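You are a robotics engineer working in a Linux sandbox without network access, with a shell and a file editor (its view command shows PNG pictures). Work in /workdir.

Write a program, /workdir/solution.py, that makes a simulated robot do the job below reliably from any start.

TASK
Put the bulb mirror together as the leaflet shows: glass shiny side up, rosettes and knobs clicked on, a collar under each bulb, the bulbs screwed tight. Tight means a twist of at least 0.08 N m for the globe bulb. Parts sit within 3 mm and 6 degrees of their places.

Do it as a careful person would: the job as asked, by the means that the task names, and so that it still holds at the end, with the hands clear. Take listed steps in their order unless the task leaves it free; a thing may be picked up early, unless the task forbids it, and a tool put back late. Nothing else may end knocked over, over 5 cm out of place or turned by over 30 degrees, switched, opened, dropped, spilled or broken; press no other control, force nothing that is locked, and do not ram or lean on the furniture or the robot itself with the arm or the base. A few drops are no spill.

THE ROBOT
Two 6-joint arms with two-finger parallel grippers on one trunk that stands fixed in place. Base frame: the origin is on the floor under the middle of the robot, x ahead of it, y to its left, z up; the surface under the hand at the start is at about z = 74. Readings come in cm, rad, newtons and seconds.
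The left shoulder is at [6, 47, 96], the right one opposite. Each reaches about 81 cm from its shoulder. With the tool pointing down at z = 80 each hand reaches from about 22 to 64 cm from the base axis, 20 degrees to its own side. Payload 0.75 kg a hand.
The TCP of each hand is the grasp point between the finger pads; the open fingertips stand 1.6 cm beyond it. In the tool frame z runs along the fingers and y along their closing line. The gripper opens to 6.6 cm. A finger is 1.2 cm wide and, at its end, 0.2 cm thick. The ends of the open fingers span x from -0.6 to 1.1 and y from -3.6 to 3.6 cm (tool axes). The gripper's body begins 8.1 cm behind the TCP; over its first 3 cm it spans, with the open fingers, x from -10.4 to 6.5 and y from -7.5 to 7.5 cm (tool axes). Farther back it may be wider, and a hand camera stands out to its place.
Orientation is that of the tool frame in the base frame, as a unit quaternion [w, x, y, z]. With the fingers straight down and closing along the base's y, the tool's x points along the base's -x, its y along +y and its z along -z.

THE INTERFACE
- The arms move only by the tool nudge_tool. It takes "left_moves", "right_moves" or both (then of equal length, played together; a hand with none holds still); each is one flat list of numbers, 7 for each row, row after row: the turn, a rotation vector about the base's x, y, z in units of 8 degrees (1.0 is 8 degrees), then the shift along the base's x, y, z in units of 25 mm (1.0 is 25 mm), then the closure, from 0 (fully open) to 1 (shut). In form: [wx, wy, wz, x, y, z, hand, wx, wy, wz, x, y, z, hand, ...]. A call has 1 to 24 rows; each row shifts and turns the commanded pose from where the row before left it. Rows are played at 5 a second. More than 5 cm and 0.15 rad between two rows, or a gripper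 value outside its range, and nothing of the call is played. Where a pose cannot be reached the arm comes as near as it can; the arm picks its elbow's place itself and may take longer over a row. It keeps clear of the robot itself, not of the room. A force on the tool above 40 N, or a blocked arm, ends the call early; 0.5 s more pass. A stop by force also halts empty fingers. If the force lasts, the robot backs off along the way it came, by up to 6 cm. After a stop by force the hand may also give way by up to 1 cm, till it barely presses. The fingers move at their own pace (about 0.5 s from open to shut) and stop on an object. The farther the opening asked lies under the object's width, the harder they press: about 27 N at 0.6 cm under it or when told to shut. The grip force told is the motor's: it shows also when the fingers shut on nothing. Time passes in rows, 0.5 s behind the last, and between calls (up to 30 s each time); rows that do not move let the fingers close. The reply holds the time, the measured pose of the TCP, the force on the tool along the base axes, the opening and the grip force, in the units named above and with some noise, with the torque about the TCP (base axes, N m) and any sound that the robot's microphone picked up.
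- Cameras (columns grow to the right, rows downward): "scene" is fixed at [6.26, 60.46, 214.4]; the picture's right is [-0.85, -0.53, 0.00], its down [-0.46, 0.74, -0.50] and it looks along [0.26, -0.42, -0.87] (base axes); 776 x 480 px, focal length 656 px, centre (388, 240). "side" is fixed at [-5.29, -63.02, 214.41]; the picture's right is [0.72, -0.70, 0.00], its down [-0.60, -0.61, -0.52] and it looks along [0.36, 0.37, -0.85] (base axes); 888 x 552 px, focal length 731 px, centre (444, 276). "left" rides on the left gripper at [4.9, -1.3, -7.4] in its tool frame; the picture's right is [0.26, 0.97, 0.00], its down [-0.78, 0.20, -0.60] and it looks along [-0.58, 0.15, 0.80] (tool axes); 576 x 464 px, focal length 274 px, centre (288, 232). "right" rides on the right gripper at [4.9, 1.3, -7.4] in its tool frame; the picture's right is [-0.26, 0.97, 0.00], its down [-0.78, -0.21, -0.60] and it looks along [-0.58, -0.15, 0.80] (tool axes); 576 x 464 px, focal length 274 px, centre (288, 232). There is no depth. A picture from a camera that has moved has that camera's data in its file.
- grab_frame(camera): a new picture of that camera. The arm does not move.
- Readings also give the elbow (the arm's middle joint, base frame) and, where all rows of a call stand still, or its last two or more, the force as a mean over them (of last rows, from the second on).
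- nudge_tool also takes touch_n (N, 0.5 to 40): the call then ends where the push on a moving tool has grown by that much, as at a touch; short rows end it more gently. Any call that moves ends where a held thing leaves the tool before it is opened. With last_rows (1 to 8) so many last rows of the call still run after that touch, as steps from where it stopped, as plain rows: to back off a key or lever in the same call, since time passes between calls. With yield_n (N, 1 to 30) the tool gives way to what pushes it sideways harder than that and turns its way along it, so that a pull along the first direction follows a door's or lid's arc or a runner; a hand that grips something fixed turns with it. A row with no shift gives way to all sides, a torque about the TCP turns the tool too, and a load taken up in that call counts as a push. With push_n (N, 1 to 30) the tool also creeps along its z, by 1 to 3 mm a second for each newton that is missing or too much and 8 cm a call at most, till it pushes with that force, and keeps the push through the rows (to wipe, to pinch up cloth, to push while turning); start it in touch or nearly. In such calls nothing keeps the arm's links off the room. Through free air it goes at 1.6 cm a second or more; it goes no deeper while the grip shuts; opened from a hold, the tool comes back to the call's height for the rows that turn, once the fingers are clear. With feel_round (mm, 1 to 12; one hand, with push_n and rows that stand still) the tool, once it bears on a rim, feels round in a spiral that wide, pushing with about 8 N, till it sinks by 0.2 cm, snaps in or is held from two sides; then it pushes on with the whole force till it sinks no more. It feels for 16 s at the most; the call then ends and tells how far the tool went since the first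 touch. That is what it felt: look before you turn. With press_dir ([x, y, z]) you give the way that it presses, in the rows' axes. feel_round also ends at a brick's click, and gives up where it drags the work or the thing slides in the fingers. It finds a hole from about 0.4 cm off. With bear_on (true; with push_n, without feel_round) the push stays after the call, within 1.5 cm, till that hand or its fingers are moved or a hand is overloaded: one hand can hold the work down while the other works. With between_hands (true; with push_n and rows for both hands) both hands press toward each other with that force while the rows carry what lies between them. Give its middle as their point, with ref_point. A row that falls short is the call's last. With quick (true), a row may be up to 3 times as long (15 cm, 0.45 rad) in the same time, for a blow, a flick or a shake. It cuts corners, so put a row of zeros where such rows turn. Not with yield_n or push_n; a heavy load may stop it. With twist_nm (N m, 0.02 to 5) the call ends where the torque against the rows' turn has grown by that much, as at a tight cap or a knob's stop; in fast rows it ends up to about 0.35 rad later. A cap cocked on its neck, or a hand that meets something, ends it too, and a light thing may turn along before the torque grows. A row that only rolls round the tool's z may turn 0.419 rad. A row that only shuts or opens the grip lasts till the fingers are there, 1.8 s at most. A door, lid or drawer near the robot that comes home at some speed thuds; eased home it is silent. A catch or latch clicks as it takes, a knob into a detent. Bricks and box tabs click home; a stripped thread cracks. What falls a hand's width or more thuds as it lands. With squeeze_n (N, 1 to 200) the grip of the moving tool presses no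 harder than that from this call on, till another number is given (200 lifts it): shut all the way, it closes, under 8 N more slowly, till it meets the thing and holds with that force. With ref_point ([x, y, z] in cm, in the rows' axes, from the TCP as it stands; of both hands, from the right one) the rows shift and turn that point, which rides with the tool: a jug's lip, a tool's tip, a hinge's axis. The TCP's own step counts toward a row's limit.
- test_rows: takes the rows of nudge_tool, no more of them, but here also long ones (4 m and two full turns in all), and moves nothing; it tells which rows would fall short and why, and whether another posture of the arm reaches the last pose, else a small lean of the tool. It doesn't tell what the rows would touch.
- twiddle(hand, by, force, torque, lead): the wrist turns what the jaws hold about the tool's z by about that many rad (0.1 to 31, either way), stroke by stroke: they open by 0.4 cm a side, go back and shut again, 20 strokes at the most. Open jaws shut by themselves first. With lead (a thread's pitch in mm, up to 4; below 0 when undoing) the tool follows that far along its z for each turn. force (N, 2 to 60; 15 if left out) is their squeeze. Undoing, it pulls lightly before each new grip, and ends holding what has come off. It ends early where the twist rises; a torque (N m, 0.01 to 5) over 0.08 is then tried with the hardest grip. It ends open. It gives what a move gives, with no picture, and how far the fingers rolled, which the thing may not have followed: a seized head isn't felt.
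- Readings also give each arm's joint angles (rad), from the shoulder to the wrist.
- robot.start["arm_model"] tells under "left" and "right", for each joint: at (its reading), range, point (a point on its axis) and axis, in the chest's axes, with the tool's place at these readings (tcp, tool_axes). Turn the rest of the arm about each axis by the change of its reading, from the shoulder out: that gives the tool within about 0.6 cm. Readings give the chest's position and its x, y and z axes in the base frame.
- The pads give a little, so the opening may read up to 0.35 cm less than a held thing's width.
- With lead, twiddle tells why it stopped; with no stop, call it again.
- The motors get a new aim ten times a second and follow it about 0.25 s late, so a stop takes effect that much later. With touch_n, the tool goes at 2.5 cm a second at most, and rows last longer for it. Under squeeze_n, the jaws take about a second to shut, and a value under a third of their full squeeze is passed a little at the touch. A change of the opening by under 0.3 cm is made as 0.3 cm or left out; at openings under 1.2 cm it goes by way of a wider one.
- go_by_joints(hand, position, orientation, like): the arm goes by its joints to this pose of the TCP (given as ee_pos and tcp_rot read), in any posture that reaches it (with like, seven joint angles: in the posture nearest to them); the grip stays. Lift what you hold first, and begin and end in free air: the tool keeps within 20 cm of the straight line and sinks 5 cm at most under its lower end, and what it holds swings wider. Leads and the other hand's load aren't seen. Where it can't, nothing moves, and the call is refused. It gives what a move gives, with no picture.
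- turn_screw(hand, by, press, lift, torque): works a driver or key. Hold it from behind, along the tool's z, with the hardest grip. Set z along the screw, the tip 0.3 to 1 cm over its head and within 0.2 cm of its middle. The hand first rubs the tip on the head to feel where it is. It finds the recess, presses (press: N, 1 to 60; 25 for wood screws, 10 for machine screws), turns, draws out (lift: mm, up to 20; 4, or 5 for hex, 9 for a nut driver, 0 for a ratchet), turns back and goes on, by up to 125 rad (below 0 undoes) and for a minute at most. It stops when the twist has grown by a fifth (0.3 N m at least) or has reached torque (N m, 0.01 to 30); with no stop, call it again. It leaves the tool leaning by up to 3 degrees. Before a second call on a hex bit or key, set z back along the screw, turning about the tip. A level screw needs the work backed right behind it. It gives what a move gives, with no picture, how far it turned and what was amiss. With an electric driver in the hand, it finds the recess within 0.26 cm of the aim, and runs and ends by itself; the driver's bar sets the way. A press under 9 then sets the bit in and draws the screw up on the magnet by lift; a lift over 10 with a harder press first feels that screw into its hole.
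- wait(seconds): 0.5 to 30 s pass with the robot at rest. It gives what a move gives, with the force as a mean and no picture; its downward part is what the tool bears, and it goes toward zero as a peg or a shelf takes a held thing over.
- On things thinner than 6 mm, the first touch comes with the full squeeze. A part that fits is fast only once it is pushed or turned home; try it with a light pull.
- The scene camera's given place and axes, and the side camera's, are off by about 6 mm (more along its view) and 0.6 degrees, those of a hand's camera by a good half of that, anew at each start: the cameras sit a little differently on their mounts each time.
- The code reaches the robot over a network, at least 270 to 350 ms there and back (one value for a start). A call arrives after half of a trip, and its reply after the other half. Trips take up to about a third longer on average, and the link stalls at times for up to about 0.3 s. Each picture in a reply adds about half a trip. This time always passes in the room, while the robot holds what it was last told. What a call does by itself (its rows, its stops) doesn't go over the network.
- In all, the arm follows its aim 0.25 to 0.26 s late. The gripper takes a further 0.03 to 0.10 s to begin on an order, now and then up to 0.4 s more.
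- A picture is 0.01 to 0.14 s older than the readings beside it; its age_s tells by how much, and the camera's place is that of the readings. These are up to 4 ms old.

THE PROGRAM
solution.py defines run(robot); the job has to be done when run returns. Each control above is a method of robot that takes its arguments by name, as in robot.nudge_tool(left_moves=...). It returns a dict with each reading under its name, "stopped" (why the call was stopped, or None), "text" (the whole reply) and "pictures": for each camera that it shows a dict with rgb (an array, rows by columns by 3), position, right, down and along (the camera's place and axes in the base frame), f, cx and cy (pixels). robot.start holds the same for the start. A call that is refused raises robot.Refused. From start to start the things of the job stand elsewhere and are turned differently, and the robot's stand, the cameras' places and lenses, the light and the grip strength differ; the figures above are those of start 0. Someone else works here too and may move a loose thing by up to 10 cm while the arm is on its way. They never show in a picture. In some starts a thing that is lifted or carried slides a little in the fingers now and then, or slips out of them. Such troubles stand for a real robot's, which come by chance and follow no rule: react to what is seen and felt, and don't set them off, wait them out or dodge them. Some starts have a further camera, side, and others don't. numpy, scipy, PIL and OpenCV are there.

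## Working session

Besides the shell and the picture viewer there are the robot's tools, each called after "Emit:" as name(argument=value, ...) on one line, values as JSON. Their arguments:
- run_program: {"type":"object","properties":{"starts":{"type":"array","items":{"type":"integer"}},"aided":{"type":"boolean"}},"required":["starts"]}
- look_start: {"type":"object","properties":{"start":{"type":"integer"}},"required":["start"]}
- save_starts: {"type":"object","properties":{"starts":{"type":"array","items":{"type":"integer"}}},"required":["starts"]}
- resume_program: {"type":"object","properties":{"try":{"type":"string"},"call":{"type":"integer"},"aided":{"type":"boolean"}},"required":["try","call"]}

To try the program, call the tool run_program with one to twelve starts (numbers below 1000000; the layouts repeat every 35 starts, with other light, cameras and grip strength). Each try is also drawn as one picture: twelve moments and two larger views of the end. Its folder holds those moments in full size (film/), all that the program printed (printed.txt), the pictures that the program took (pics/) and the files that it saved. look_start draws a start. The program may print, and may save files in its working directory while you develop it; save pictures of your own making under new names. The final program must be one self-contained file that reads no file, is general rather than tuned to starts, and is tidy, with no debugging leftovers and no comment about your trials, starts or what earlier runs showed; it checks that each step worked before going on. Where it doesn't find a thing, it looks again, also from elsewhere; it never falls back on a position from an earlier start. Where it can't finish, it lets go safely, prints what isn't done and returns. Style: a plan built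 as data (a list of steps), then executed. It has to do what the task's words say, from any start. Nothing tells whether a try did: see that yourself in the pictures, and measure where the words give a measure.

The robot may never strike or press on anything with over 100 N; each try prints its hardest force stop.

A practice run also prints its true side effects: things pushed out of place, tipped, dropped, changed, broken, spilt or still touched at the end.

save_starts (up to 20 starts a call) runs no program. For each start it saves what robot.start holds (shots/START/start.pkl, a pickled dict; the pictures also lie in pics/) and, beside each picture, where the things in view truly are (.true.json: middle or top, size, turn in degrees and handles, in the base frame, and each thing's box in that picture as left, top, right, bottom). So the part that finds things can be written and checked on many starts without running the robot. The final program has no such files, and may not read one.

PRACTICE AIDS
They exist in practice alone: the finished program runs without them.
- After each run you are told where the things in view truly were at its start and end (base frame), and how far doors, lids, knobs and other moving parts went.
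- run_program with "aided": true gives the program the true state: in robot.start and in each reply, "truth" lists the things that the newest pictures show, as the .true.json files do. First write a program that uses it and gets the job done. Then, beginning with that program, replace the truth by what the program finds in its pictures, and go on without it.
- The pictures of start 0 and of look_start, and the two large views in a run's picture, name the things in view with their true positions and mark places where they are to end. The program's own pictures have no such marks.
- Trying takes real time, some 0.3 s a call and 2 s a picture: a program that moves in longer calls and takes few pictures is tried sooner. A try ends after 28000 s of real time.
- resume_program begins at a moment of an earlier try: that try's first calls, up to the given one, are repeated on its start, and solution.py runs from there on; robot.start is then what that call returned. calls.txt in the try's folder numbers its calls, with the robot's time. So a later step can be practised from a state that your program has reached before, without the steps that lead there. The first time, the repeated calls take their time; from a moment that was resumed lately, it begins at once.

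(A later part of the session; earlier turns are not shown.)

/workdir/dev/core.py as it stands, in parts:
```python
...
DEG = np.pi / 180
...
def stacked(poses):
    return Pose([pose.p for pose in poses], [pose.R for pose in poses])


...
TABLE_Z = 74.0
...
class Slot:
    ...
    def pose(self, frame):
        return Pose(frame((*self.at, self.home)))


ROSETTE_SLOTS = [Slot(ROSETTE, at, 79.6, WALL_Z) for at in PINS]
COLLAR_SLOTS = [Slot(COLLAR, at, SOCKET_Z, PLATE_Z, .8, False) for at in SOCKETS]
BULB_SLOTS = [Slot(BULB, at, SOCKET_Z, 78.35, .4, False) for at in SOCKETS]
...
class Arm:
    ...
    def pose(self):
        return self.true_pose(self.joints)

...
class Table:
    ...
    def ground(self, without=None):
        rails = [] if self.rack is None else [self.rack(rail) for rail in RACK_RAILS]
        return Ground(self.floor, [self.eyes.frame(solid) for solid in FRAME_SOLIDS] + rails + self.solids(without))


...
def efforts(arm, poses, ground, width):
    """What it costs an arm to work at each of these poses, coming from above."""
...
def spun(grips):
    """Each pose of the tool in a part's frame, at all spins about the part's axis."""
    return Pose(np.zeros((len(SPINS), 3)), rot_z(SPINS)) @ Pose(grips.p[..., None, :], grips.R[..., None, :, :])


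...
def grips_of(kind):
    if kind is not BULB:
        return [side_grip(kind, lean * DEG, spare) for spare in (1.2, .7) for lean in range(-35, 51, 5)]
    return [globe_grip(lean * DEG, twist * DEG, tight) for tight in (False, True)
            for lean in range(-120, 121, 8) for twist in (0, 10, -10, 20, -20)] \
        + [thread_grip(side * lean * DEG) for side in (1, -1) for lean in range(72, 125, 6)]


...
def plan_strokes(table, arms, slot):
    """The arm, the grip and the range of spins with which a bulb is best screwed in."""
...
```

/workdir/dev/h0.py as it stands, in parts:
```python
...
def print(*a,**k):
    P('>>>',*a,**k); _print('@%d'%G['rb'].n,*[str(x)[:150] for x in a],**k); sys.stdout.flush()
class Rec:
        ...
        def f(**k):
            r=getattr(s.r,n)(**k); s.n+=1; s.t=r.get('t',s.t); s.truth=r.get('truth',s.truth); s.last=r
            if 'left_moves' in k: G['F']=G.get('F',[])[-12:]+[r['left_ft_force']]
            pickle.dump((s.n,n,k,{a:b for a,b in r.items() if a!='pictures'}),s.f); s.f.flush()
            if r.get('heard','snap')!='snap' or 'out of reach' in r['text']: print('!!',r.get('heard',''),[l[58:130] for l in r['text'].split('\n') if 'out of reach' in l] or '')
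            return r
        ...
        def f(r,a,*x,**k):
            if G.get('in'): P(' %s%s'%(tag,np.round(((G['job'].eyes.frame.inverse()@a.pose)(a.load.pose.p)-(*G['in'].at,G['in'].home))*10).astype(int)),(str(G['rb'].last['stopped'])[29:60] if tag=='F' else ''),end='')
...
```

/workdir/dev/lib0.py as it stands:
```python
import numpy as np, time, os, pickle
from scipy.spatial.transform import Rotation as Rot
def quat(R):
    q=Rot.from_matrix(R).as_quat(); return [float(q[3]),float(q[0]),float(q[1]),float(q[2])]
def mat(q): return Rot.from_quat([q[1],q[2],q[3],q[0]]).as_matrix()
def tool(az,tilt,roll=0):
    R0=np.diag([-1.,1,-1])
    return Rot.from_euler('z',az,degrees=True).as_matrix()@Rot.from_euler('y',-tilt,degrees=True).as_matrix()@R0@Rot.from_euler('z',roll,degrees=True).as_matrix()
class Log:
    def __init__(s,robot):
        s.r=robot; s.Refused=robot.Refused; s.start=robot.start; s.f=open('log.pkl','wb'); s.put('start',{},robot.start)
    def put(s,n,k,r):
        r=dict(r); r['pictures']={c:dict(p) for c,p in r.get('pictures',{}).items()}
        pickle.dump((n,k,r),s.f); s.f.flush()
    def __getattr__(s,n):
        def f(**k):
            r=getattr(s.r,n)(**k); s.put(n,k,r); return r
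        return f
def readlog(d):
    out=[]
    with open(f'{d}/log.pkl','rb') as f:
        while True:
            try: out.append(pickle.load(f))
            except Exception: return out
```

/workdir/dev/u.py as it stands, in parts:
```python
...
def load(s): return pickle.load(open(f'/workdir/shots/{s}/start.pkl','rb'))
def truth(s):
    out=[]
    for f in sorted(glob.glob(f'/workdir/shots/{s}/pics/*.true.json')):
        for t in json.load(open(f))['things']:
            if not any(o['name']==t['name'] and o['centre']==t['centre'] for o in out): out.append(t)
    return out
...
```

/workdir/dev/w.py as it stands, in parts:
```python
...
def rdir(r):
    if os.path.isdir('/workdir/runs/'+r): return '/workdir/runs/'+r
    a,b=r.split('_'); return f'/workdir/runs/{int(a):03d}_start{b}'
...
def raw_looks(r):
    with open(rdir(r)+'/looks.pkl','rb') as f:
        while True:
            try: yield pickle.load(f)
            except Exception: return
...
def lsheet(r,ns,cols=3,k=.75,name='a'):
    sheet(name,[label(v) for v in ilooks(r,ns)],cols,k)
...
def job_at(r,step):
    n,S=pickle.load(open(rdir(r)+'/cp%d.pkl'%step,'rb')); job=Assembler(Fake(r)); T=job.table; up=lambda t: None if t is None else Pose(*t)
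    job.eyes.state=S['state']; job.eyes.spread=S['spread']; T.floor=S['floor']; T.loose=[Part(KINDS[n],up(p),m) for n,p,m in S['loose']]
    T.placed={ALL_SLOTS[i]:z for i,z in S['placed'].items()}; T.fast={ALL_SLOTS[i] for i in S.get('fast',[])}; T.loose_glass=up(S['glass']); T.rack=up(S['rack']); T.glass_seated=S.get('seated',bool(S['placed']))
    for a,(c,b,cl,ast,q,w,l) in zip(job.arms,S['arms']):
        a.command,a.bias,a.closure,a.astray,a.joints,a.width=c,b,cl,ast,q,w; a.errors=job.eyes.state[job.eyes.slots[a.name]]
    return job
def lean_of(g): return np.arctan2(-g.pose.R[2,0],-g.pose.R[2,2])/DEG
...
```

```bash
cd /workdir/dev; cat w.py; cat h0.py; cat build.py; ls
```

```text
# helpers for harness runs
from vv import *
import core, sys, os
KINDS={k.name:k for k in (BULB,COLLAR,ROSETTE,WHITE_KNOB,ORANGE_KNOB,STAND)}
def rdir(r):
    if os.path.isdir('/workdir/runs/'+r): return '/workdir/runs/'+r
    a,b=r.split('_'); return f'/workdir/runs/{int(a):03d}_start{b}'
def stream(p):
    out=[]
    with open(p,'rb') as f:
        while True:
            try: out.append(pickle.load(f))
            except Exception: return out
def raw_looks(r):
    with open(rdir(r)+'/looks.pkl','rb') as f:
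        while True:
            try: yield pickle.load(f)
            except Exception: return
def looks(r,keep=None):
    return list(ilooks(r,keep))
def ilooks(r,keep=None):
    for L in raw_looks(r):
        if keep is not None and not (keep(L) if callable(keep) else L['n'] in keep): continue
        p,R=L['pose']; c=L['centre']
        v=View(dict(rgb=cv2.imdecode(L['jpg'],1),f=L['f'],cx=c[0]+.5,cy=c[1]+.5,position=p,right=R[:,0],down=R[:,1],along=R[:,2]))
        S=L['S']; v.tool=Pose(*L['tool']); fr=S['state']; v.frame=Pose((fr[0],fr[1],0),rot_z(fr[2])); v.tag=L['tag']; v.arm=L['arm']; v.registered=L['reg']; v.n=L['n']; v.S=S; v.truth=L['truth']
        A=S['arms'][L['arm']=='right']; v.opening=A[5]; v.load=A[6] and Part(KINDS[A[6][0]],Pose(*A[6][1]))
        v.hide([v.tool(s) for s in finger_solids(v.opening)]); yield v
def log(r): return stream(rdir(r)+'/log.pkl')
def label(v):
    im=v.rgb.copy(); cv2.putText(im,'%d %s %s'%(v.n,v.arm[0],'+' if v.registered else '-'),(5,22),0,.7,(255,0,0),2); return im
def calls(r,a,b):
    for n,name,k,rep in log(r):
        if a<=n<=b:
            arms=[x for x in ('left','right') if x+'_moves' in k or k.get('hand')==x]
            s=''
            for x in arms:
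                s+=' %s n%d %s w%.2f F%s M%s'%(x[0],len(k.get(x+'_moves',[]))//7,np.array(rep[x+'_ee_pos']),rep[x+'_width'],np.round(rep[x+'_ft_force']),np.array(rep[x+'_moment']))
            print(n,name[:5],'%.1f'%rep.get('t',0),s,{a:b for a,b in k.items() if 'moves' not in a and a not in('position','like','orientation','hand')} or '',rep.get('heard',''),rep['stopped'] or '')
def lsheet(r,ns,cols=3,k=.75,name='a'):
    sheet(name,[label(v) for v in ilooks(r,ns)],cols,k)
class Fake:
    def __init__(s,r): s.start=pickle.load(open(rdir(r)+'/start.pkl','rb'))
def track(r,a,b,name='left',pt=TIP):
    V=looks(r); arm=Arm(Fake(r),name); sl=slice(3,24) if name=='left' else slice(24,45)
    for n,c,k,rep in log(r):
        if a<=n<=b and name+'_moves' in k:
            v=[v for v in V if v.n<n][-1]; arm.errors=v.S['state'][sl]; arm.read(rep); P=v.frame.inverse()@arm.pose
            print(n,'n%d'%(len(k[name+'_moves'])//7),P(pt),'z',P.R[:,2],'w%.2f'%arm.width,'q',arm.joints,'F',np.round(rep[name+'_ft_force']),rep.get('heard',''),[(np.array(t['centre'])-v.frame.p,t['yaw'],t['tilt']) for t in rep.get('truth',[]) if 'glass' in t['name']] if 0 else '')
def overlay(v,part,size=330,half=None):
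    pts=outline(v,v.pose,part.solids)[0]
    if len(part.kind.rim): pts=np.vstack([pts,near_rim(v,part)[0]])
    im=crop(v,part.centre,half or part.kind.radius*1.7,[],size,pts=[pts]); cv2.putText(im,'%d %.2f'%(v.n,part.match),(5,22),0,.7,(0,255,0),2); return im
def loads(r,ns=None,name='a',cols=5):
    ims=[]
    for v in looks(r):
        if v.load and (ns is None or v.n in ns):
            v.hidden[:]=False; g=grips_of(v.load.kind)[0]; s=fit_load(v,v.load,g); ims.append(overlay(v,s.seen_from(v.tool)))
    sheet(name,ims,cols)
def pecks(r,a,b,name,slot):
    V=looks(r); arm=Arm(Fake(r),name); sl=slice(3,24) if name=='left' else slice(24,45)
    v=[v for v in V if v.n<=a][-1]; v.hidden[:]=False; load=fit_load(v,v.load,grips_of(v.load.kind)[0]); arm.errors=v.S['state'][sl]
    for n,c,k,rep in log(r):
        if a<=n<=b and name+'_moves' in k:
            arm.read(rep); P=v.frame.inverse()@arm.pose; d=(P(load.pose.p)-(*slot.at,slot.top))*10; az=heading(P.R[:,0]*-1)
            print(n,'n%d'%(len(k[name+'_moves'])//7),np.round(rot_z(az).T@d,1),'tilt %.1f'%(angle_between(P.R@load.axis,UP)/DEG),np.round(rep[name+'_ft_force']),rep.get('heard',''))
def tensions(r,a,b,name,show=True):
    V=looks(r); arm=Arm(Fake(r),name); v=[v for v in V if v.n<=a][-1]; A=v.S['arms'][name=='right']; cmd=A[0].copy(); q0=A[4]; P=arm.forward(cmd); out=[]
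    for n,c,k,rep in log(r):
        if v.n<n<=b and name+'_moves' in k:
            c0=cmd.copy(); rows=np.reshape(k[name+'_moves'],(-1,7))
            for row in rows:
                P=P.moved(np.r_[row[3:6]*2.5,row[:3]*8*DEG])
                for _ in range(3): cmd=cmd+np.linalg.solve(arm.jacobian(cmd),arm.forward(cmd).step_to(P))
            arm.read(rep); out.append((n,len(rows),cmd-c0,arm.joints-q0,cmd-arm.joints-arm.sag(arm.joints),np.array(rep[name+'_ft_force']),arm.joints.copy()))
            if n>=a and show: print(n,'n%d'%len(rows),'dc',np.round((cmd-c0)*1000,1)[:3],'dq',np.round((arm.joints-q0)*1000,1),'T',np.round(out[-1][4]*1000,1))
            q0=arm.joints.copy()
    return out
def truth_err(v,part):
    T=[t for t in (v.truth or []) if part.kind.name in t['name'] and 'frame' not in t['name'] and (part.kind.name!='bulb' or 'globe' in t['name'])]
    c=part.pose((0,0,part.kind.height/2)); t=min(T,key=lambda t:norm(t['centre']-c)); return (c-t['centre'])*10
def moves(r,name='frame',tol=.15):
    last=None
    for n,c,k,rep in log(r):
        for t in rep.get('truth') or []:
            if name in t['name']:
                cur=np.r_[t['centre'],t['yaw']*.25]
                if last is None or abs(cur-last).max()>tol: print(n,t['centre'],t['yaw'],end=' | '); last=cur
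    print()
def job_at(r,step):
    n,S=pickle.load(open(rdir(r)+'/cp%d.pkl'%step,'rb')); job=Assembler(Fake(r)); T=job.table; up=lambda t: None if t is None else Pose(*t)
    job.eyes.state=S['state']; job.eyes.spread=S['spread']; T.floor=S['floor']; T.loose=[Part(KINDS[n],up(p),m) for n,p,m in S['loose']]
    T.placed={ALL_SLOTS[i]:z for i,z in S['placed'].items()}; T.fast={ALL_SLOTS[i] for i in S.get('fast',[])}; T.loose_glass=up(S['glass']); T.rack=up(S['rack']); T.glass_seated=S.get('seated',bool(S['placed']))
    for a,(c,b,cl,ast,q,w,l) in zip(job.arms,S['arms']):
        a.command,a.bias,a.closure,a.astray,a.joints,a.width=c,b,cl,ast,q,w; a.errors=job.eyes.state[job.eyes.slots[a.name]]
    return job
def lean_of(g): return np.arctan2(-g.pose.R[2,0],-g.pose.R[2,2])/DEG
def heightmap(job,name='a',ground=None):
    h=(ground or job.table.ground()).heights; im=cv2.applyColorMap((np.clip((h-74)/10,0,1)**.5*255).astype(np.uint8),cv2.COLORMAP_TURBO)[::-1,::-1,::-1]
    return np.ascontiguousarray(im)
def restore(job,S):
    T=job.table; up=lambda t: None if t is None else Pose(*t)
    job.eyes.state=S['state'].copy(); job.eyes.spread=S['spread'].astype(float); job.eyes.spread=(job.eyes.spread+job.eyes.spread.T)/2+np.eye(45)*1e-9; T.loose=[Part(KINDS[n],up(p),m) for n,p,m in S['loose']]
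    T.placed={ALL_SLOTS[i]:z for i,z in S['placed'].items()}; T.fast={ALL_SLOTS[i] for i in S.get('fast',[])}; T.loose_glass=up(S['glass']); T.rack=up(S['rack']); T.glass_seated=S.get('seated',bool(S['placed']))
    for a,(c,b,cl,ast,q,w,l) in zip(job.arms,S['arms']):
        a.command,a.bias,a.closure,a.astray,a.joints,a.width=c,b,cl,ast,q,w; a.errors=job.eyes.state[job.eyes.slots[a.name]]; a.load=l and Part(KINDS[l[0]],up(l[1]))
def relook(job,L,shift=(0,0,0),doubt=0):
    restore(job,L['S']); arm=job.arms[L['arm']=='right']; E=job.eyes; E.state[:3]+=shift; E.doubt_frame(doubt)
    P=arm.forward(arm.joints)@E.mounts[arm.name]; c=L['centre']
    E.grab=lambda name: View(dict(rgb=cv2.imdecode(L['jpg'],1),f=L['f'],cx=c[0]+.5,cy=c[1]+.5,position=P.p,right=P.R[:,0],down=P.R[:,1],along=P.R[:,2]))
    v=job.look(arm); v.n=L['n']; v.arm=L['arm']; v.frame=E.frame; return v,arm
def short(k): return k.replace('the ','').replace(' at ','').replace('screw tight','T').replace('set ','').replace('.0','').replace(' 14.8)','L').replace(' -14.8)','R').replace(' 10.1)','L').replace(' -10.1)','R')[:16]
def marks_image(job,v,arm):
    im=v.rgb.copy(); M=job.table.landmarks(v,[arm.load.seen_from(v.tool)] if arm.load else [])
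    for m,col in zip(M,((255,0,0),(0,255,0))):
        for p in m.outline(job.eyes.frame.inverse()@v.pose)[1]: cv2.circle(im,tuple((p*8).round().astype(int)),8,col,-1,cv2.LINE_AA,3)
    cv2.putText(im,'%d %s %s'%(v.n,v.arm[0],'+' if v.registered else '-'),(5,22),0,.7,(255,0,0),2); return im
# development harness: logging, checkpoints
import os, traceback, json, glob
START=int(os.getcwd().split('start')[-1].split('_')[0]) if 'start' in os.getcwd() else -1
CFG=json.load(open('/workdir/dev/cfg.json'))
KINDS={k.name:k for k in (BULB,COLLAR,ROSETTE,WHITE_KNOB,ORANGE_KNOB,STAND)}
pp=lambda P: None if P is None else (P.p,P.R)
up=lambda t: None if t is None else Pose(*t)
def state_of(job):
    T=job.table
    return dict(state=job.eyes.state.copy(),spread=job.eyes.spread.copy(),floor=None if T.floor is None else T.floor.astype(np.float32),loose=[(p.kind.name,pp(p.pose),p.match) for p in T.loose],
      placed={ALL_SLOTS.index(s):z for s,z in T.placed.items()},fast=[ALL_SLOTS.index(s) for s in T.fast],glass=pp(T.loose_glass),seated=T.glass_seated,rack=pp(T.rack),arms=[(a.command,a.bias,a.closure,a.astray,a.joints,a.width,a.load and (a.load.kind.name,pp(a.load.pose))) for a in job.arms])
def restore(job,S):
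    job.calibrated=True; T=job.table; job.eyes.state=S['state']; job.eyes.spread=S['spread']; T.floor=S['floor']; T.loose=[Part(KINDS[n],up(p),m) for n,p,m in S['loose']]
    T.placed={ALL_SLOTS[i]:z for i,z in S['placed'].items()}; T.fast={ALL_SLOTS[i] for i in S.get('fast',[])}; T.loose_glass=up(S['glass']); T.rack=up(S['rack']); T.glass_seated=S.get('seated',bool(S['placed']))
    for a,(c,b,cl,ast,q,w,l) in zip(job.arms,S['arms']):
        a.command,a.bias,a.closure,a.astray,a.joints,a.width=c,b,cl,ast,q,w; a.errors=job.eyes.state[job.eyes.slots[a.name]]; a.load=l and Part(KINDS[l[0]],up(l[1]))
DF=open('detail.txt','w') if START>=0 else sys.stdout
def P(*a,**k): _print(*a,**k,file=DF); DF.flush()
_print=print
def print(*a,**k):
    P('>>>',*a,**k); _print('@%d'%G['rb'].n,*[str(x)[:150] for x in a],**k); sys.stdout.flush()
class Rec:
    def __init__(s,robot,start=None,n=0):
        s.r=robot; s.Refused=robot.Refused; s.start=start or robot.start; s.n=n; s.t=0; s.f=open('log.pkl','wb'); s.truth=None
        pickle.dump({k:({c:dict(p) for c,p in v.items()} if k=='pictures' else v) for k,v in s.start.items()},open('start.pkl','wb'))
    def __getattr__(s,n):
        def f(**k):
            r=getattr(s.r,n)(**k); s.n+=1; s.t=r.get('t',s.t); s.truth=r.get('truth',s.truth); s.last=r
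            if 'left_moves' in k: G['F']=G.get('F',[])[-12:]+[r['left_ft_force']]
            pickle.dump((s.n,n,k,{a:b for a,b in r.items() if a!='pictures'}),s.f); s.f.flush()
            if r.get('heard','snap')!='snap' or 'out of reach' in r['text']: print('!!',r.get('heard',''),[l[58:130] for l in r['text'].split('\n') if 'out of reach' in l] or '')
            return r
        return f
def hook(cls,name,after=None,before=None):
    old=getattr(cls,name) if cls else globals()[name]
    def new(*a,**k):
        if before: before(*a,**k)
        r=old(*a,**k)
        if after: after(r,*a,**k)
        return r
    setattr(cls,name,new) if cls else globals().__setitem__(name,new)
G={}
def lean_in(held): return np.arctan2(-held.axis[0],-held.axis[2])/DEG
def near_truth(part):
    T=[t for t in (G['rb'].truth or []) if part.kind.name in t['name'] and 'frame' not in t['name'] and (part.kind is not BULB or 'globe' in t['name'])]
    c=part.pose((0,0,part.kind.height/2)); F=[t for t in (G['rb'].truth or []) if 'frame' in t['name']]
    if not T or not F: return ''
    c=c-[*(G['job'].eyes.frame.p[:2]-F[0]['centre'][:2]),0]; t=min(T,key=lambda t:norm(t['centre']-c))
    return ' truth%s t%d'%(np.round((c-t['centre'])*10).astype(int),t['tilt']) if norm(c-t['centre'])<3 else ''
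def saw(v,eyes,arm,*a):
    j=G['job']; S=state_of(j); S['floor']=None; S['spread']=S['spread'].astype(np.float32)
    pickle.dump(dict(n=G['rb'].n,tag=G.get('tag'),arm=arm.name,jpg=cv2.imencode('.png',v.rgb)[1],f=v.f,centre=v.centre,pose=pp(v.pose),tool=pp(v.tool),reg=v.registered,S=S,truth=G['rb'].truth),G['vf']); G['vf'].flush()
    G['regs']=G.get('regs','')+'-+'[v.registered]
def desc(p): return '%s%s m%.2f'%(np.round(p.centre,1),'' if p.axis[2]>.999 else ' t%.0f a%.0f'%(angle_between(p.axis,UP)/DEG,heading(p.axis)/DEG),p.match)
def install():
    hook(Eyes,'look',saw)
    hook(None,'plan_hop',lambda h,*a: P('  hop',h and '%s %s lean %.0f tw %.0f open %.1f -> %s cost %.1f'%(h.arm.name,desc(h.part),np.arctan2(-h.grip.pose.R[2,0],-h.grip.pose.R[2,2])/DEG,np.arcsin(h.grip.pose.R[2,1])/DEG,h.grip.opening,'goal' if h.site.slot is h.goal else np.round(h.site.pose.p,1),h.cost),'@%d'%G['rb'].n))
    hook(None,'plan_strokes',lambda h,*a: P('  strokes',h and (h[0].name,round(np.arctan2(-h[1].pose.R[2,0],-h[1].pose.R[2,2])/DEG),h[2][[0,-1]]/DEG)))
    hook(None,'plan_glass',lambda h,*a: P('  glassplan',h))
    hook(None,'fit_glass',lambda r,*a: P('  glass',(G['job'].eyes.frame.inverse()@r[0]).p,turn_of((G['job'].eyes.frame.inverse()@r[0]).R)/DEG,'%.2f'%r[1],[(t['centre'],t['yaw'],t['tilt']) for t in (G['rb'].truth or []) if 'glass' in t['name'] or 'frame' in t['name']] or ''))
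    hook(Fitter,'find_again',lambda r,j,v,p: P('   again',np.round((r.centre-p.centre)*10,1),'%.0f'%(angle_between(r.axis,p.axis)/DEG),near_truth(r)))
    hook(None,'fit_load',lambda r,v,l,g: P('   load %.2f'%r.match,r.centre,'lean %.0f y %.0f'%(lean_in(r),np.arcsin(r.axis[1])/DEG),'reg' if v.registered else '',near_truth(r.seen_from(v.tool))))
    def at_slot(tag):
        def f(r,a,*x,**k):
            if G.get('in'): P(' %s%s'%(tag,np.round(((G['job'].eyes.frame.inverse()@a.pose)(a.load.pose.p)-(*G['in'].at,G['in'].home))*10).astype(int)),(str(G['rb'].last['stopped'])[29:60] if tag=='F' else ''),end='')
        return f
    hook(Arm,'creep',at_slot('c')); hook(Arm,'lean_on',at_slot('L')); hook(Arm,'dip',at_slot('d')); hook(Arm,'hover',at_slot('h')); hook(Fitter,'sits_in',lambda r,*a: r or print('sits_in no'))
    def inned(r,j,a,slot,*x):
        G['in']=None; P(' F',G['rb'].last[a.name+'_ft_force'][2],a.heard)
        if not r: print('set_in',slot.kind.name,r,a.heard)
    hook(Fitter,'press_home',lambda r,j,s: P('  pressed',s.kind.name,[round(x[2]) for x in G['F'][-12:]]))
    hook(Fitter,'set_in',inned,lambda j,a,slot,*x: (G.update({'in':slot}),P('   in',end='')))
    hook(Hands,'map_table',lambda r,j: P('  found',{k:[round(p.match,2) for p in j.table.loose if p.kind.name==k] for k in KINDS}))
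    hook(Hands,'search',lambda r,j,k: P('  search',k.name,[desc(p) for p in j.table.loose if p.kind is k]))
    hook(Hands,'look_closer',lambda r,j,p: P('  closer',p.kind.name,desc(p),'->',desc(j.table.loose[-1]) if j.table.loose and j.table.loose[-1].kind is p.kind and norm(j.table.loose[-1].centre-p.centre)<3 else None))
    def fitted(r,views,guess,*a,**k):
        if sys._getframe(2).f_code.co_name=='find_again': P('   m%.2f'%r.match,end='')
        if sys._getframe(2).f_code.co_name=='offset_in': P('   at %s m%.2f'%(guess.kind.name,r.match),np.round((r.centre-guess.centre)*10,1),''.join('-+'[v.registered] for v in views))
    hook(None,'fit_part',fitted)
    def gripped(r,a,w,sq=None):
        if G.get('tag','').startswith('screw') and w>1: P(' %.2f'%G.get('tw',0),end='')
    hook(Arm,'grip',gripped,lambda a,*x: G.update(tw=a.twist))
class Stop(Exception): pass
def run(robot):
    global TRIES
    C={**CFG.get('*',{}),**CFG.get(str(START),{})}; first=0; TRIES=C.get('tries',TRIES); plan=build_plan(); index={id(s):i for i,s in enumerate(plan)}
    if 'at' in C:
        d='/workdir/runs/'+C['at'][0]; n=C['at'][1]; f=open(d+'/looks.pkl','rb')
        while (L:=pickle.load(f))['n']!=n: pass
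        S=L['S']; S['spread']=S['spread'].astype(float); S['floor']=pickle.load(open(sorted(glob.glob(d+'/cp*.pkl'),key=os.path.getmtime)[-1],'rb'))[1]['floor']
        rb=Rec(robot,pickle.load(open(d+'/start.pkl','rb')),n); job=Assembler(rb); restore(job,S)
        G.update(rb=rb,job=job,vf=open('looks.pkl','wb')); install(); return experiment(job)
    if 'resume' in C:
        d='/workdir/runs/'+C['resume'][0]; first=C['resume'][1]; n,S=pickle.load(open(f'{d}/cp{first}.pkl','rb')); rb=Rec(robot,pickle.load(open(d+'/start.pkl','rb')),n)
        job=Assembler(rb); restore(job,S)
    else: rb=Rec(robot); job=Assembler(rb)
    G.update(rb=rb,job=job,vf=open('looks.pkl','wb')); install()
    plan=[s for i,s in enumerate(plan) if i not in C.get('skip',[]) and i<=C.get('last',99) and (i>=first or s.done and s.is_done(job))]
    def before(step,job):
        i=index[id(step)]; P('  regs',G.get('regs'),'cpu %.0f'%(time.process_time()-G.get('t0',0))); G.update({'tag':step.name,'in':None,'regs':'','t0':time.process_time()})
        if not os.path.exists(f'cp{i}.pkl'): pickle.dump((rb.n,state_of(job)),open(f'cp{i}.pkl','wb'))
        P(f'#{i} call {rb.n} t {rb.t:.0f} {step.name}')
    hook(Step,'carry_out',None,before)
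    try:
        execute(job,plan); pickle.dump((rb.n,state_of(job)),open('cp%d.pkl'%(C.get('last',98)+1),'wb')); P('#end call',rb.n)
        with suppress(Trouble,robot.Refused): job.stand_clear()
    except Exception: _print(traceback.format_exc()[-900:])
    print('left',[index[id(s)] for s in plan if not s.is_done(job)],'cpu %.0f'%time.process_time())
import sys,glob
parts=sorted(glob.glob('/workdir/dev/src/*.py'))
src=''.join(open(p).read() for p in parts)
open('/workdir/dev/core.py','w').write(src)
if len(sys.argv)>1 and sys.argv[1]!='final':
    src+="\n\nimport sys; sys.path.insert(0,'/workdir/dev')\nfrom lib0 import Log\nimport pickle, time\nnp.set_printoptions(precision=2,suppress=True,linewidth=170)\n"+''.join(open(f'/workdir/dev/{a}.py').read() for a in sys.argv[1:])
if len(sys.argv)>1: open('/workdir/solution.py','w').write(src)
__pycache__
ba0.pkl
ba0.py
build.py
cfg.json
core.py
e1.py
ed.py
fing.py
fing2.py
fric.pkl
h0.py
ih.py
k2.py
kin0.py
kin1.py
lib0.py
lint.py
p0.py
p1.py
p10.py
p11.py
p12.py
p2.py
p3.py
p4.py
p40.py
p41.py
p42.py
p43.py
p44.py
p45.py
p46.py
p47.py
p5.py
p6.py
p7.py
p8.py
p9.py
parts.pkl
q1.py
q10.py
q11.py
q12.py
q13.py
q14.py
q15.py
q2.py
q20.py
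q21.py
q22.py
q23.py
q24.py
q25.py
q26.py
q27.py
q28.py
q29.py
q3.py
q30.py
q31.py
q4.py
q5.py
q6.py
q7.py
q8.py
q9.py
src
src_bak1
src_bak2
src_bak3
t1.py
t2.py
t3.py
t4.py
t5.py
t6.py
u.py
vv.py
w.py
worlds.pkl
x0.py
x1.py
x2.py
x3.py
x30.py
x4.py
x5.py
x6.py
x7.py
x8.py
x9.py
```

```bash
cd /workdir/dev; cat u.py | head -40; cat > q40.py <<'E'
from w import *
import u
for s in range(35):
    T=u.truth(s); f=[t for t in T if 'frame' in t['name']][0]; st=u.load(s)
    print(s,f['centre'],f['yaw'],st['chest position'])
for r in ('41_64','41_46','41_43','41_57','41_60','41_73'):
    st=pickle.load(open(rdir(r)+'/start.pkl','rb')); print(r,[ (t['centre'],t['yaw']) for t in st['truth'] if 'frame' in t['name']],st['chest position'])
E
python3 q40.py
```

```text
import pickle, json, numpy as np, cv2, glob
def load(s): return pickle.load(open(f'/workdir/shots/{s}/start.pkl','rb'))
def truth(s):
    out=[]
    for f in sorted(glob.glob(f'/workdir/shots/{s}/pics/*.true.json')):
        for t in json.load(open(f))['things']:
            if not any(o['name']==t['name'] and o['centre']==t['centre'] for o in out): out.append(t)
    return out
def save(name,rgb,k=1):
    if k!=1: rgb=cv2.resize(rgb,None,fx=k,fy=k,interpolation=cv2.INTER_CUBIC)
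    cv2.imwrite('/workdir/v/'+name+'.png',rgb[:,:,::-1])
def proj(p,X):
    d=np.asarray(X,float)-p['position']; z=d@p['along']
    return np.stack([p['cx']+p['f']*(d@p['right'])/z,p['cy']+p['f']*(d@p['down'])/z],-1)
def ortho(p,z,x0,x1,y0,y1,s):
    xs=np.arange(x1,x0,-1/s); ys=np.arange(y1,y0,-1/s)
    X=np.stack([*np.meshgrid(xs,ys,indexing='ij'),np.full((len(xs),len(ys)),z)],-1)
    uv=proj(p,X).astype(np.float32)
    return cv2.remap(p['rgb'],uv[...,0]-.5,uv[...,1]-.5,cv2.INTER_CUBIC)
from lib0 import *
def last(): return sorted(glob.glob('/workdir/runs/*'))[-1]
def pics(d,cam=None):
    return [(i,c,p) for i,(n,k,r) in enumerate(readlog(d)) if i for c,p in r['pictures'].items() if cam in (None,c)]
def sheet(name,ims,cols=3,k=1):
    h=max(i.shape[0] for i in ims); w=max(i.shape[1] for i in ims)
    ims=[np.pad(i,((0,h-i.shape[0]),(0,w-i.shape[1]),(0,0))) for i in ims]
    while len(ims)%cols: ims.append(ims[0]*0)
    save(name,np.vstack([np.hstack(ims[i:i+cols]) for i in range(0,len(ims),cols)]),k)
0 [45.3, -5.1, 76.8] -90.0 [-0.0, -0.0, 96.0]
1 [43.0, -4.7, 76.8] -89.0 [-0.01, 0.01, 96.0]
2 [40.0, 4.3, 76.8] -90.0 [-0.02, 0.01, 96.01]
3 [47.6, 8.6, 76.8] -91.0 [0.0, -0.02, 95.99]
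4 [44.7, 0.4, 76.8] -92.0 [0.0, 0.0, 96.0]
5 [47.8, 3.7, 76.8] -88.0 [-0.01, -0.02, 95.99]
6 [45.0, 4.3, 76.8] -90.0 [-0.0, -0.0, 96.0]
7 [47.6, 14.0, 76.8] -93.0 [-0.0, 0.0, 95.99]
8 [46.7, 15.6, 76.8] -90.0 [0.0, 0.02, 96.01]
9 [42.6, 4.0, 76.8] -89.0 [-0.01, 0.02, 96.02]
10 [45.0, 4.3, 76.8] -90.0 [-0.0, 0.0, 96.01]
11 [55.0, 4.3, 76.8] -90.0 [-0.01, 0.01, 96.0]
12 [50.8, -0.9, 76.8] -92.0 [-0.0, -0.01, 95.99]
13 [45.0, -5.7, 76.8] -90.0 [0.01, 0.01, 96.0]
14 [45.9, 0.1, 76.8] -89.0 [-0.02, 0.02, 95.99]
15 [48.0, 5.3, 76.8] -87.0 [-0.0, 0.01, 96.01]
16 [50.2, 0.9, 76.8] -91.0 [0.01, 0.01, 96.0]
17 [42.4, -2.5, 76.8] -90.0 [-0.0, 0.01, 95.99]
18 [41.0, 15.4, 76.8] -89.0 [0.0, 0.02, 96.01]
19 [54.4, -4.6, 76.8] -92.0 [0.02, -0.01, 96.0]
20 [45.0, 4.3, 76.8] -90.0 [0.01, -0.0, 95.98]
21 [48.2, 5.4, 76.8] -87.0 [0.0, -0.01, 96.0]
22 [48.2, 9.7, 76.8] -92.0 [0.0, -0.01, 95.98]
23 [41.2, 9.5, 76.8] -94.0 [0.0, 0.0, 96.0]
24 [43.5, 4.8, 76.8] -88.0 [0.01, -0.0, 95.99]
25 [50.9, -0.8, 76.8] -87.0 [0.01, 0.01, 95.98]
26 [46.4, 3.7, 76.8] -95.0 [-0.0, -0.01, 96.0]
27 [47.0, 4.5, 76.8] -88.0 [0.01, -0.02, 96.01]
28 [51.6, 0.2, 76.8] -88.0 [-0.0, -0.0, 96.0]
29 [54.9, 9.9, 76.8] -86.0 [0.01, -0.0, 95.99]
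30 [45.2, 4.9, 76.8] -90.0 [0.01, -0.0, 96.01]
31 [46.9, -4.8, 76.8] -89.0 [0.02, 0.0, 95.99]
32 [44.4, 4.8, 76.8] -91.0 [-0.0, -0.02, 96.0]
33 [45.0, 4.3, 76.8] -90.0 [0.01, 0.0, 95.99]
34 [45.0, 4.3, 76.8] -90.0 [-0.02, 0.01, 96.0]
41_64 [([54.9, 9.9, 76.8], -86.0)] [0.0, -0.01, 96.01]
41_46 [([55.0, 4.3, 76.8], -90.0)] [-0.0, 0.0, 96.0]
41_43 [([46.6, 15.6, 76.8], -90.0)] [0.01, 0.01, 96.0]
41_57 [([48.2, 9.7, 76.8], -92.0)] [0.01, -0.01, 96.02]
41_60 [([50.9, -0.8, 76.8], -87.0)] [0.01, -0.01, 96.01]
41_73 [([47.6, 8.6, 76.8], -91.0)] [-0.01, -0.02, 95.99]
```

```bash
cd /workdir/dev; python3 build.py; cat > q41.py <<'E'
from w import *
import u
job=job_at('41_64',3); T=job.table; T.floor[:]=TABLE_Z; T.loose=[]; T.glass_seated=True; T.rack=None
print(job.eyes.state[:3], job.left.upper+job.left.fore, job.left.hand)
def cost(slot):
    g=T.ground(); grips=grips_of(slot.kind); best=np.inf
    for opening,group in itertools.groupby(grips,key=lambda g:g.opening):
        group=list(group); poses=spun(stacked([x.pose for x in group]))
        for arm in job.arms:
            c=efforts(arm,slot.pose(job.eyes.frame)@poses,g,opening).min(-1)+[x.setting for x in group]
            if c.min()<best: best=c.min(); L=lean_of(group[c.argmin()])
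    return '%4.1f/%2.0f'%(best,L) if np.isfinite(best) else '   -   '
def row(x,y,a):
    job.eyes.state[:3]=x,y,a*DEG; out=[]
    for s in ROSETTE_SLOTS[:2]: T.placed={}; out.append(cost(s))
    T.placed={s:s.home for s in ROSETTE_SLOTS}
    out+=[cost(s) for s in COLLAR_SLOTS[:2]]
    T.placed={s:s.home for s in ROSETTE_SLOTS+COLLAR_SLOTS}
    out+=[cost(s) for s in BULB_SLOTS[:2]]
    st=[plan_strokes(T,job.arms,s) for s in BULB_SLOTS[:2]]
    print('%5.1f %5.1f %3.0f'%(x,y,a),*out,[s and (round(lean_of(s[1])),len(s[2])-1) for s in st])
for s in (0,7,12,28,11,19,29):
    f=[t for t in u.truth(s) if 'frame' in t['name']][0]; print(s)
    for d in (0,1,2,3,4) if s in (11,19,29) else (0,): row(f['centre'][0]-d,f['centre'][1],f['yaw']+90)
print('turned')
for d in (2,3,4): row(54.9-d,9.9,-1); row(54.9-d*.8,9.9-d*.6,-1); row(54.9-d*.8,9.9+d*.6,4)
E
python3 q41.py
```

```text
[54.57 10.42  0.07] 60.588447317976375 19.974831663871413
0
 45.3  -5.1   0  1.0/30  0.4/15  0.4/20  0.0/ 5  0.2/32  0.3/32 [(35, 10), (15, 10)]
7
 47.6  14.0  -3  0.3/10  1.5/35  0.0/ 5  1.4/35  0.3/32  0.3/40 [(15, 10), (45, 7)]
12
 50.8  -0.9  -2  1.6/35  1.1/30  0.8/25  0.4/20  0.1/32  0.1/32 [(40, 10), (35, 10)]
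28
 51.6   0.2   2  1.3/35  1.7/35  0.6/25  0.9/25  0.1/32  0.1/32 [(35, 8), (35, 8)]
11
 55.0   4.3   0  1.8/35  7.4/45  0.9/30  1.8/40  0.2/32  0.5/48 [(40, 9), (45, 6)]
 54.0   4.3   0  1.4/35  5.0/45  0.7/25  1.7/35  0.1/32  0.3/40 [(35, 9), (45, 6)]
 53.0   4.3   0  1.3/35  4.0/40  0.6/25  1.3/35  0.1/32  0.3/40 [(35, 9), (45, 8)]
 52.0   4.3   0  1.1/30  2.3/40  0.5/20  1.2/30  0.1/32  0.3/40 [(35, 9), (40, 7)]
 51.0   4.3   0  1.0/30  1.9/40  0.4/20  0.9/30  0.2/32  0.2/32 [(35, 10), (40, 7)]
19
 54.4  -4.6  -2 10.4/50  1.3/35  2.0/40  0.6/25  0.6/48  0.1/32 [(45, 6), (35, 9)]
 53.4  -4.6  -2  5.6/45  1.2/30  1.8/40  0.6/20  0.4/40  0.1/32 [(45, 6), (35, 9)]
 52.4  -4.6  -2  4.3/45  1.0/30  1.4/35  0.4/20  0.3/40  0.1/32 [(45, 7), (35, 10)]
 51.4  -4.6  -2  2.7/40  1.0/25  1.2/35  0.4/20  0.3/40  0.2/32 [(45, 8), (30, 10)]
 50.4  -4.6  -2  2.0/40  0.8/25  1.0/30  0.2/15  0.3/40  0.2/32 [(40, 7), (30, 10)]
29
 54.9   9.9   4  1.0/30    -     0.4/20    -     0.2/32  3.8/56 [(30, 10), (55, 3)]
 53.9   9.9   4  0.8/25    -     0.3/15  9.6/50  0.2/32  2.2/48 [(30, 10), (55, 4)]
 52.9   9.9   4  0.8/25    -     0.2/15  5.2/45  0.2/32  1.2/48 [(25, 10), (55, 5)]
 51.9   9.9   4  0.6/20  9.7/50  0.2/10  3.7/45  0.2/32  0.9/48 [(25, 10), (50, 5)]
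 50.9   9.9   4  0.6/20  7.8/50  0.1/10  2.7/40  0.2/32  0.7/48 [(20, 10), (50, 6)]
turned
 52.9   9.9  -1  0.9/25    -     0.4/20  2.7/40  0.2/32  0.7/48 [(30, 10), (45, 5)]
 53.3   8.7  -1  1.0/30    -     0.4/20  2.2/40  0.1/32  0.8/48 [(35, 10), (50, 7)]
 53.3  11.1   4  0.8/25    -     0.2/15 10.2/50  0.2/32  2.7/48 [(25, 10), (55, 4)]
 51.9   9.9  -1  0.8/25  8.9/50  0.3/15  1.9/40  0.2/32  0.6/48 [(30, 10), (45, 5)]
 52.5   8.1  -1  1.0/30  6.9/45  0.4/20  1.8/40  0.2/32  0.5/40 [(35, 10), (45, 7)]
 52.5  11.7   4  0.6/20  8.0/50  0.2/10  9.5/50  0.2/32  2.0/48 [(25, 10), (55, 4)]
 50.9   9.9  -1  0.7/20  6.3/45  0.2/15  1.8/40  0.2/32  0.4/40 [(25, 10), (45, 6)]
 51.7   7.5  -1  0.9/25  4.6/45  0.4/20  1.4/35  0.2/32  0.3/40 [(30, 10), (45, 7)]
 51.7  12.3   4  0.6/20  4.3/45  0.1/10  6.7/45  0.2/32  1.6/48 [(20, 10), (55, 4)]
```

```bash
cd /workdir/dev; python3 - <<'E'
from w import *
print([ (L['n'],L['tag']) for L in raw_looks('41_64')][:30])
ns=[L['n'] for L in raw_looks('41_64')]
lsheet('41_64',[ns[i] for i in (0,3,6,9,12,17)])
E
```

```text
[(14, 'find the frame'), (16, 'find the frame'), (18, 'find the frame'), (20, 'find the frame'), (22, 'find the frame'), (25, 'find the frame'), (28, 'find the frame'), (30, 'find the frame'), (32, 'find the frame'), (34, 'find the frame'), (36, 'find the frame'), (39, 'find the frame'), (42, 'map the table'), (44, 'map the table'), (46, 'map the table'), (48, 'map the table'), (50, 'map the table'), (53, 'map the table'), (55, 'map the table'), (57, 'map the table'), (59, 'map the table'), (61, 'map the table'), (63, 'map the table'), (65, 'map the table'), (68, 'map the table'), (71, 'lay the glass'), (73, 'lay the glass'), (77, 'lay the glass'), (101, 'seat the glass'), (103, 'seat the glass')]
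```

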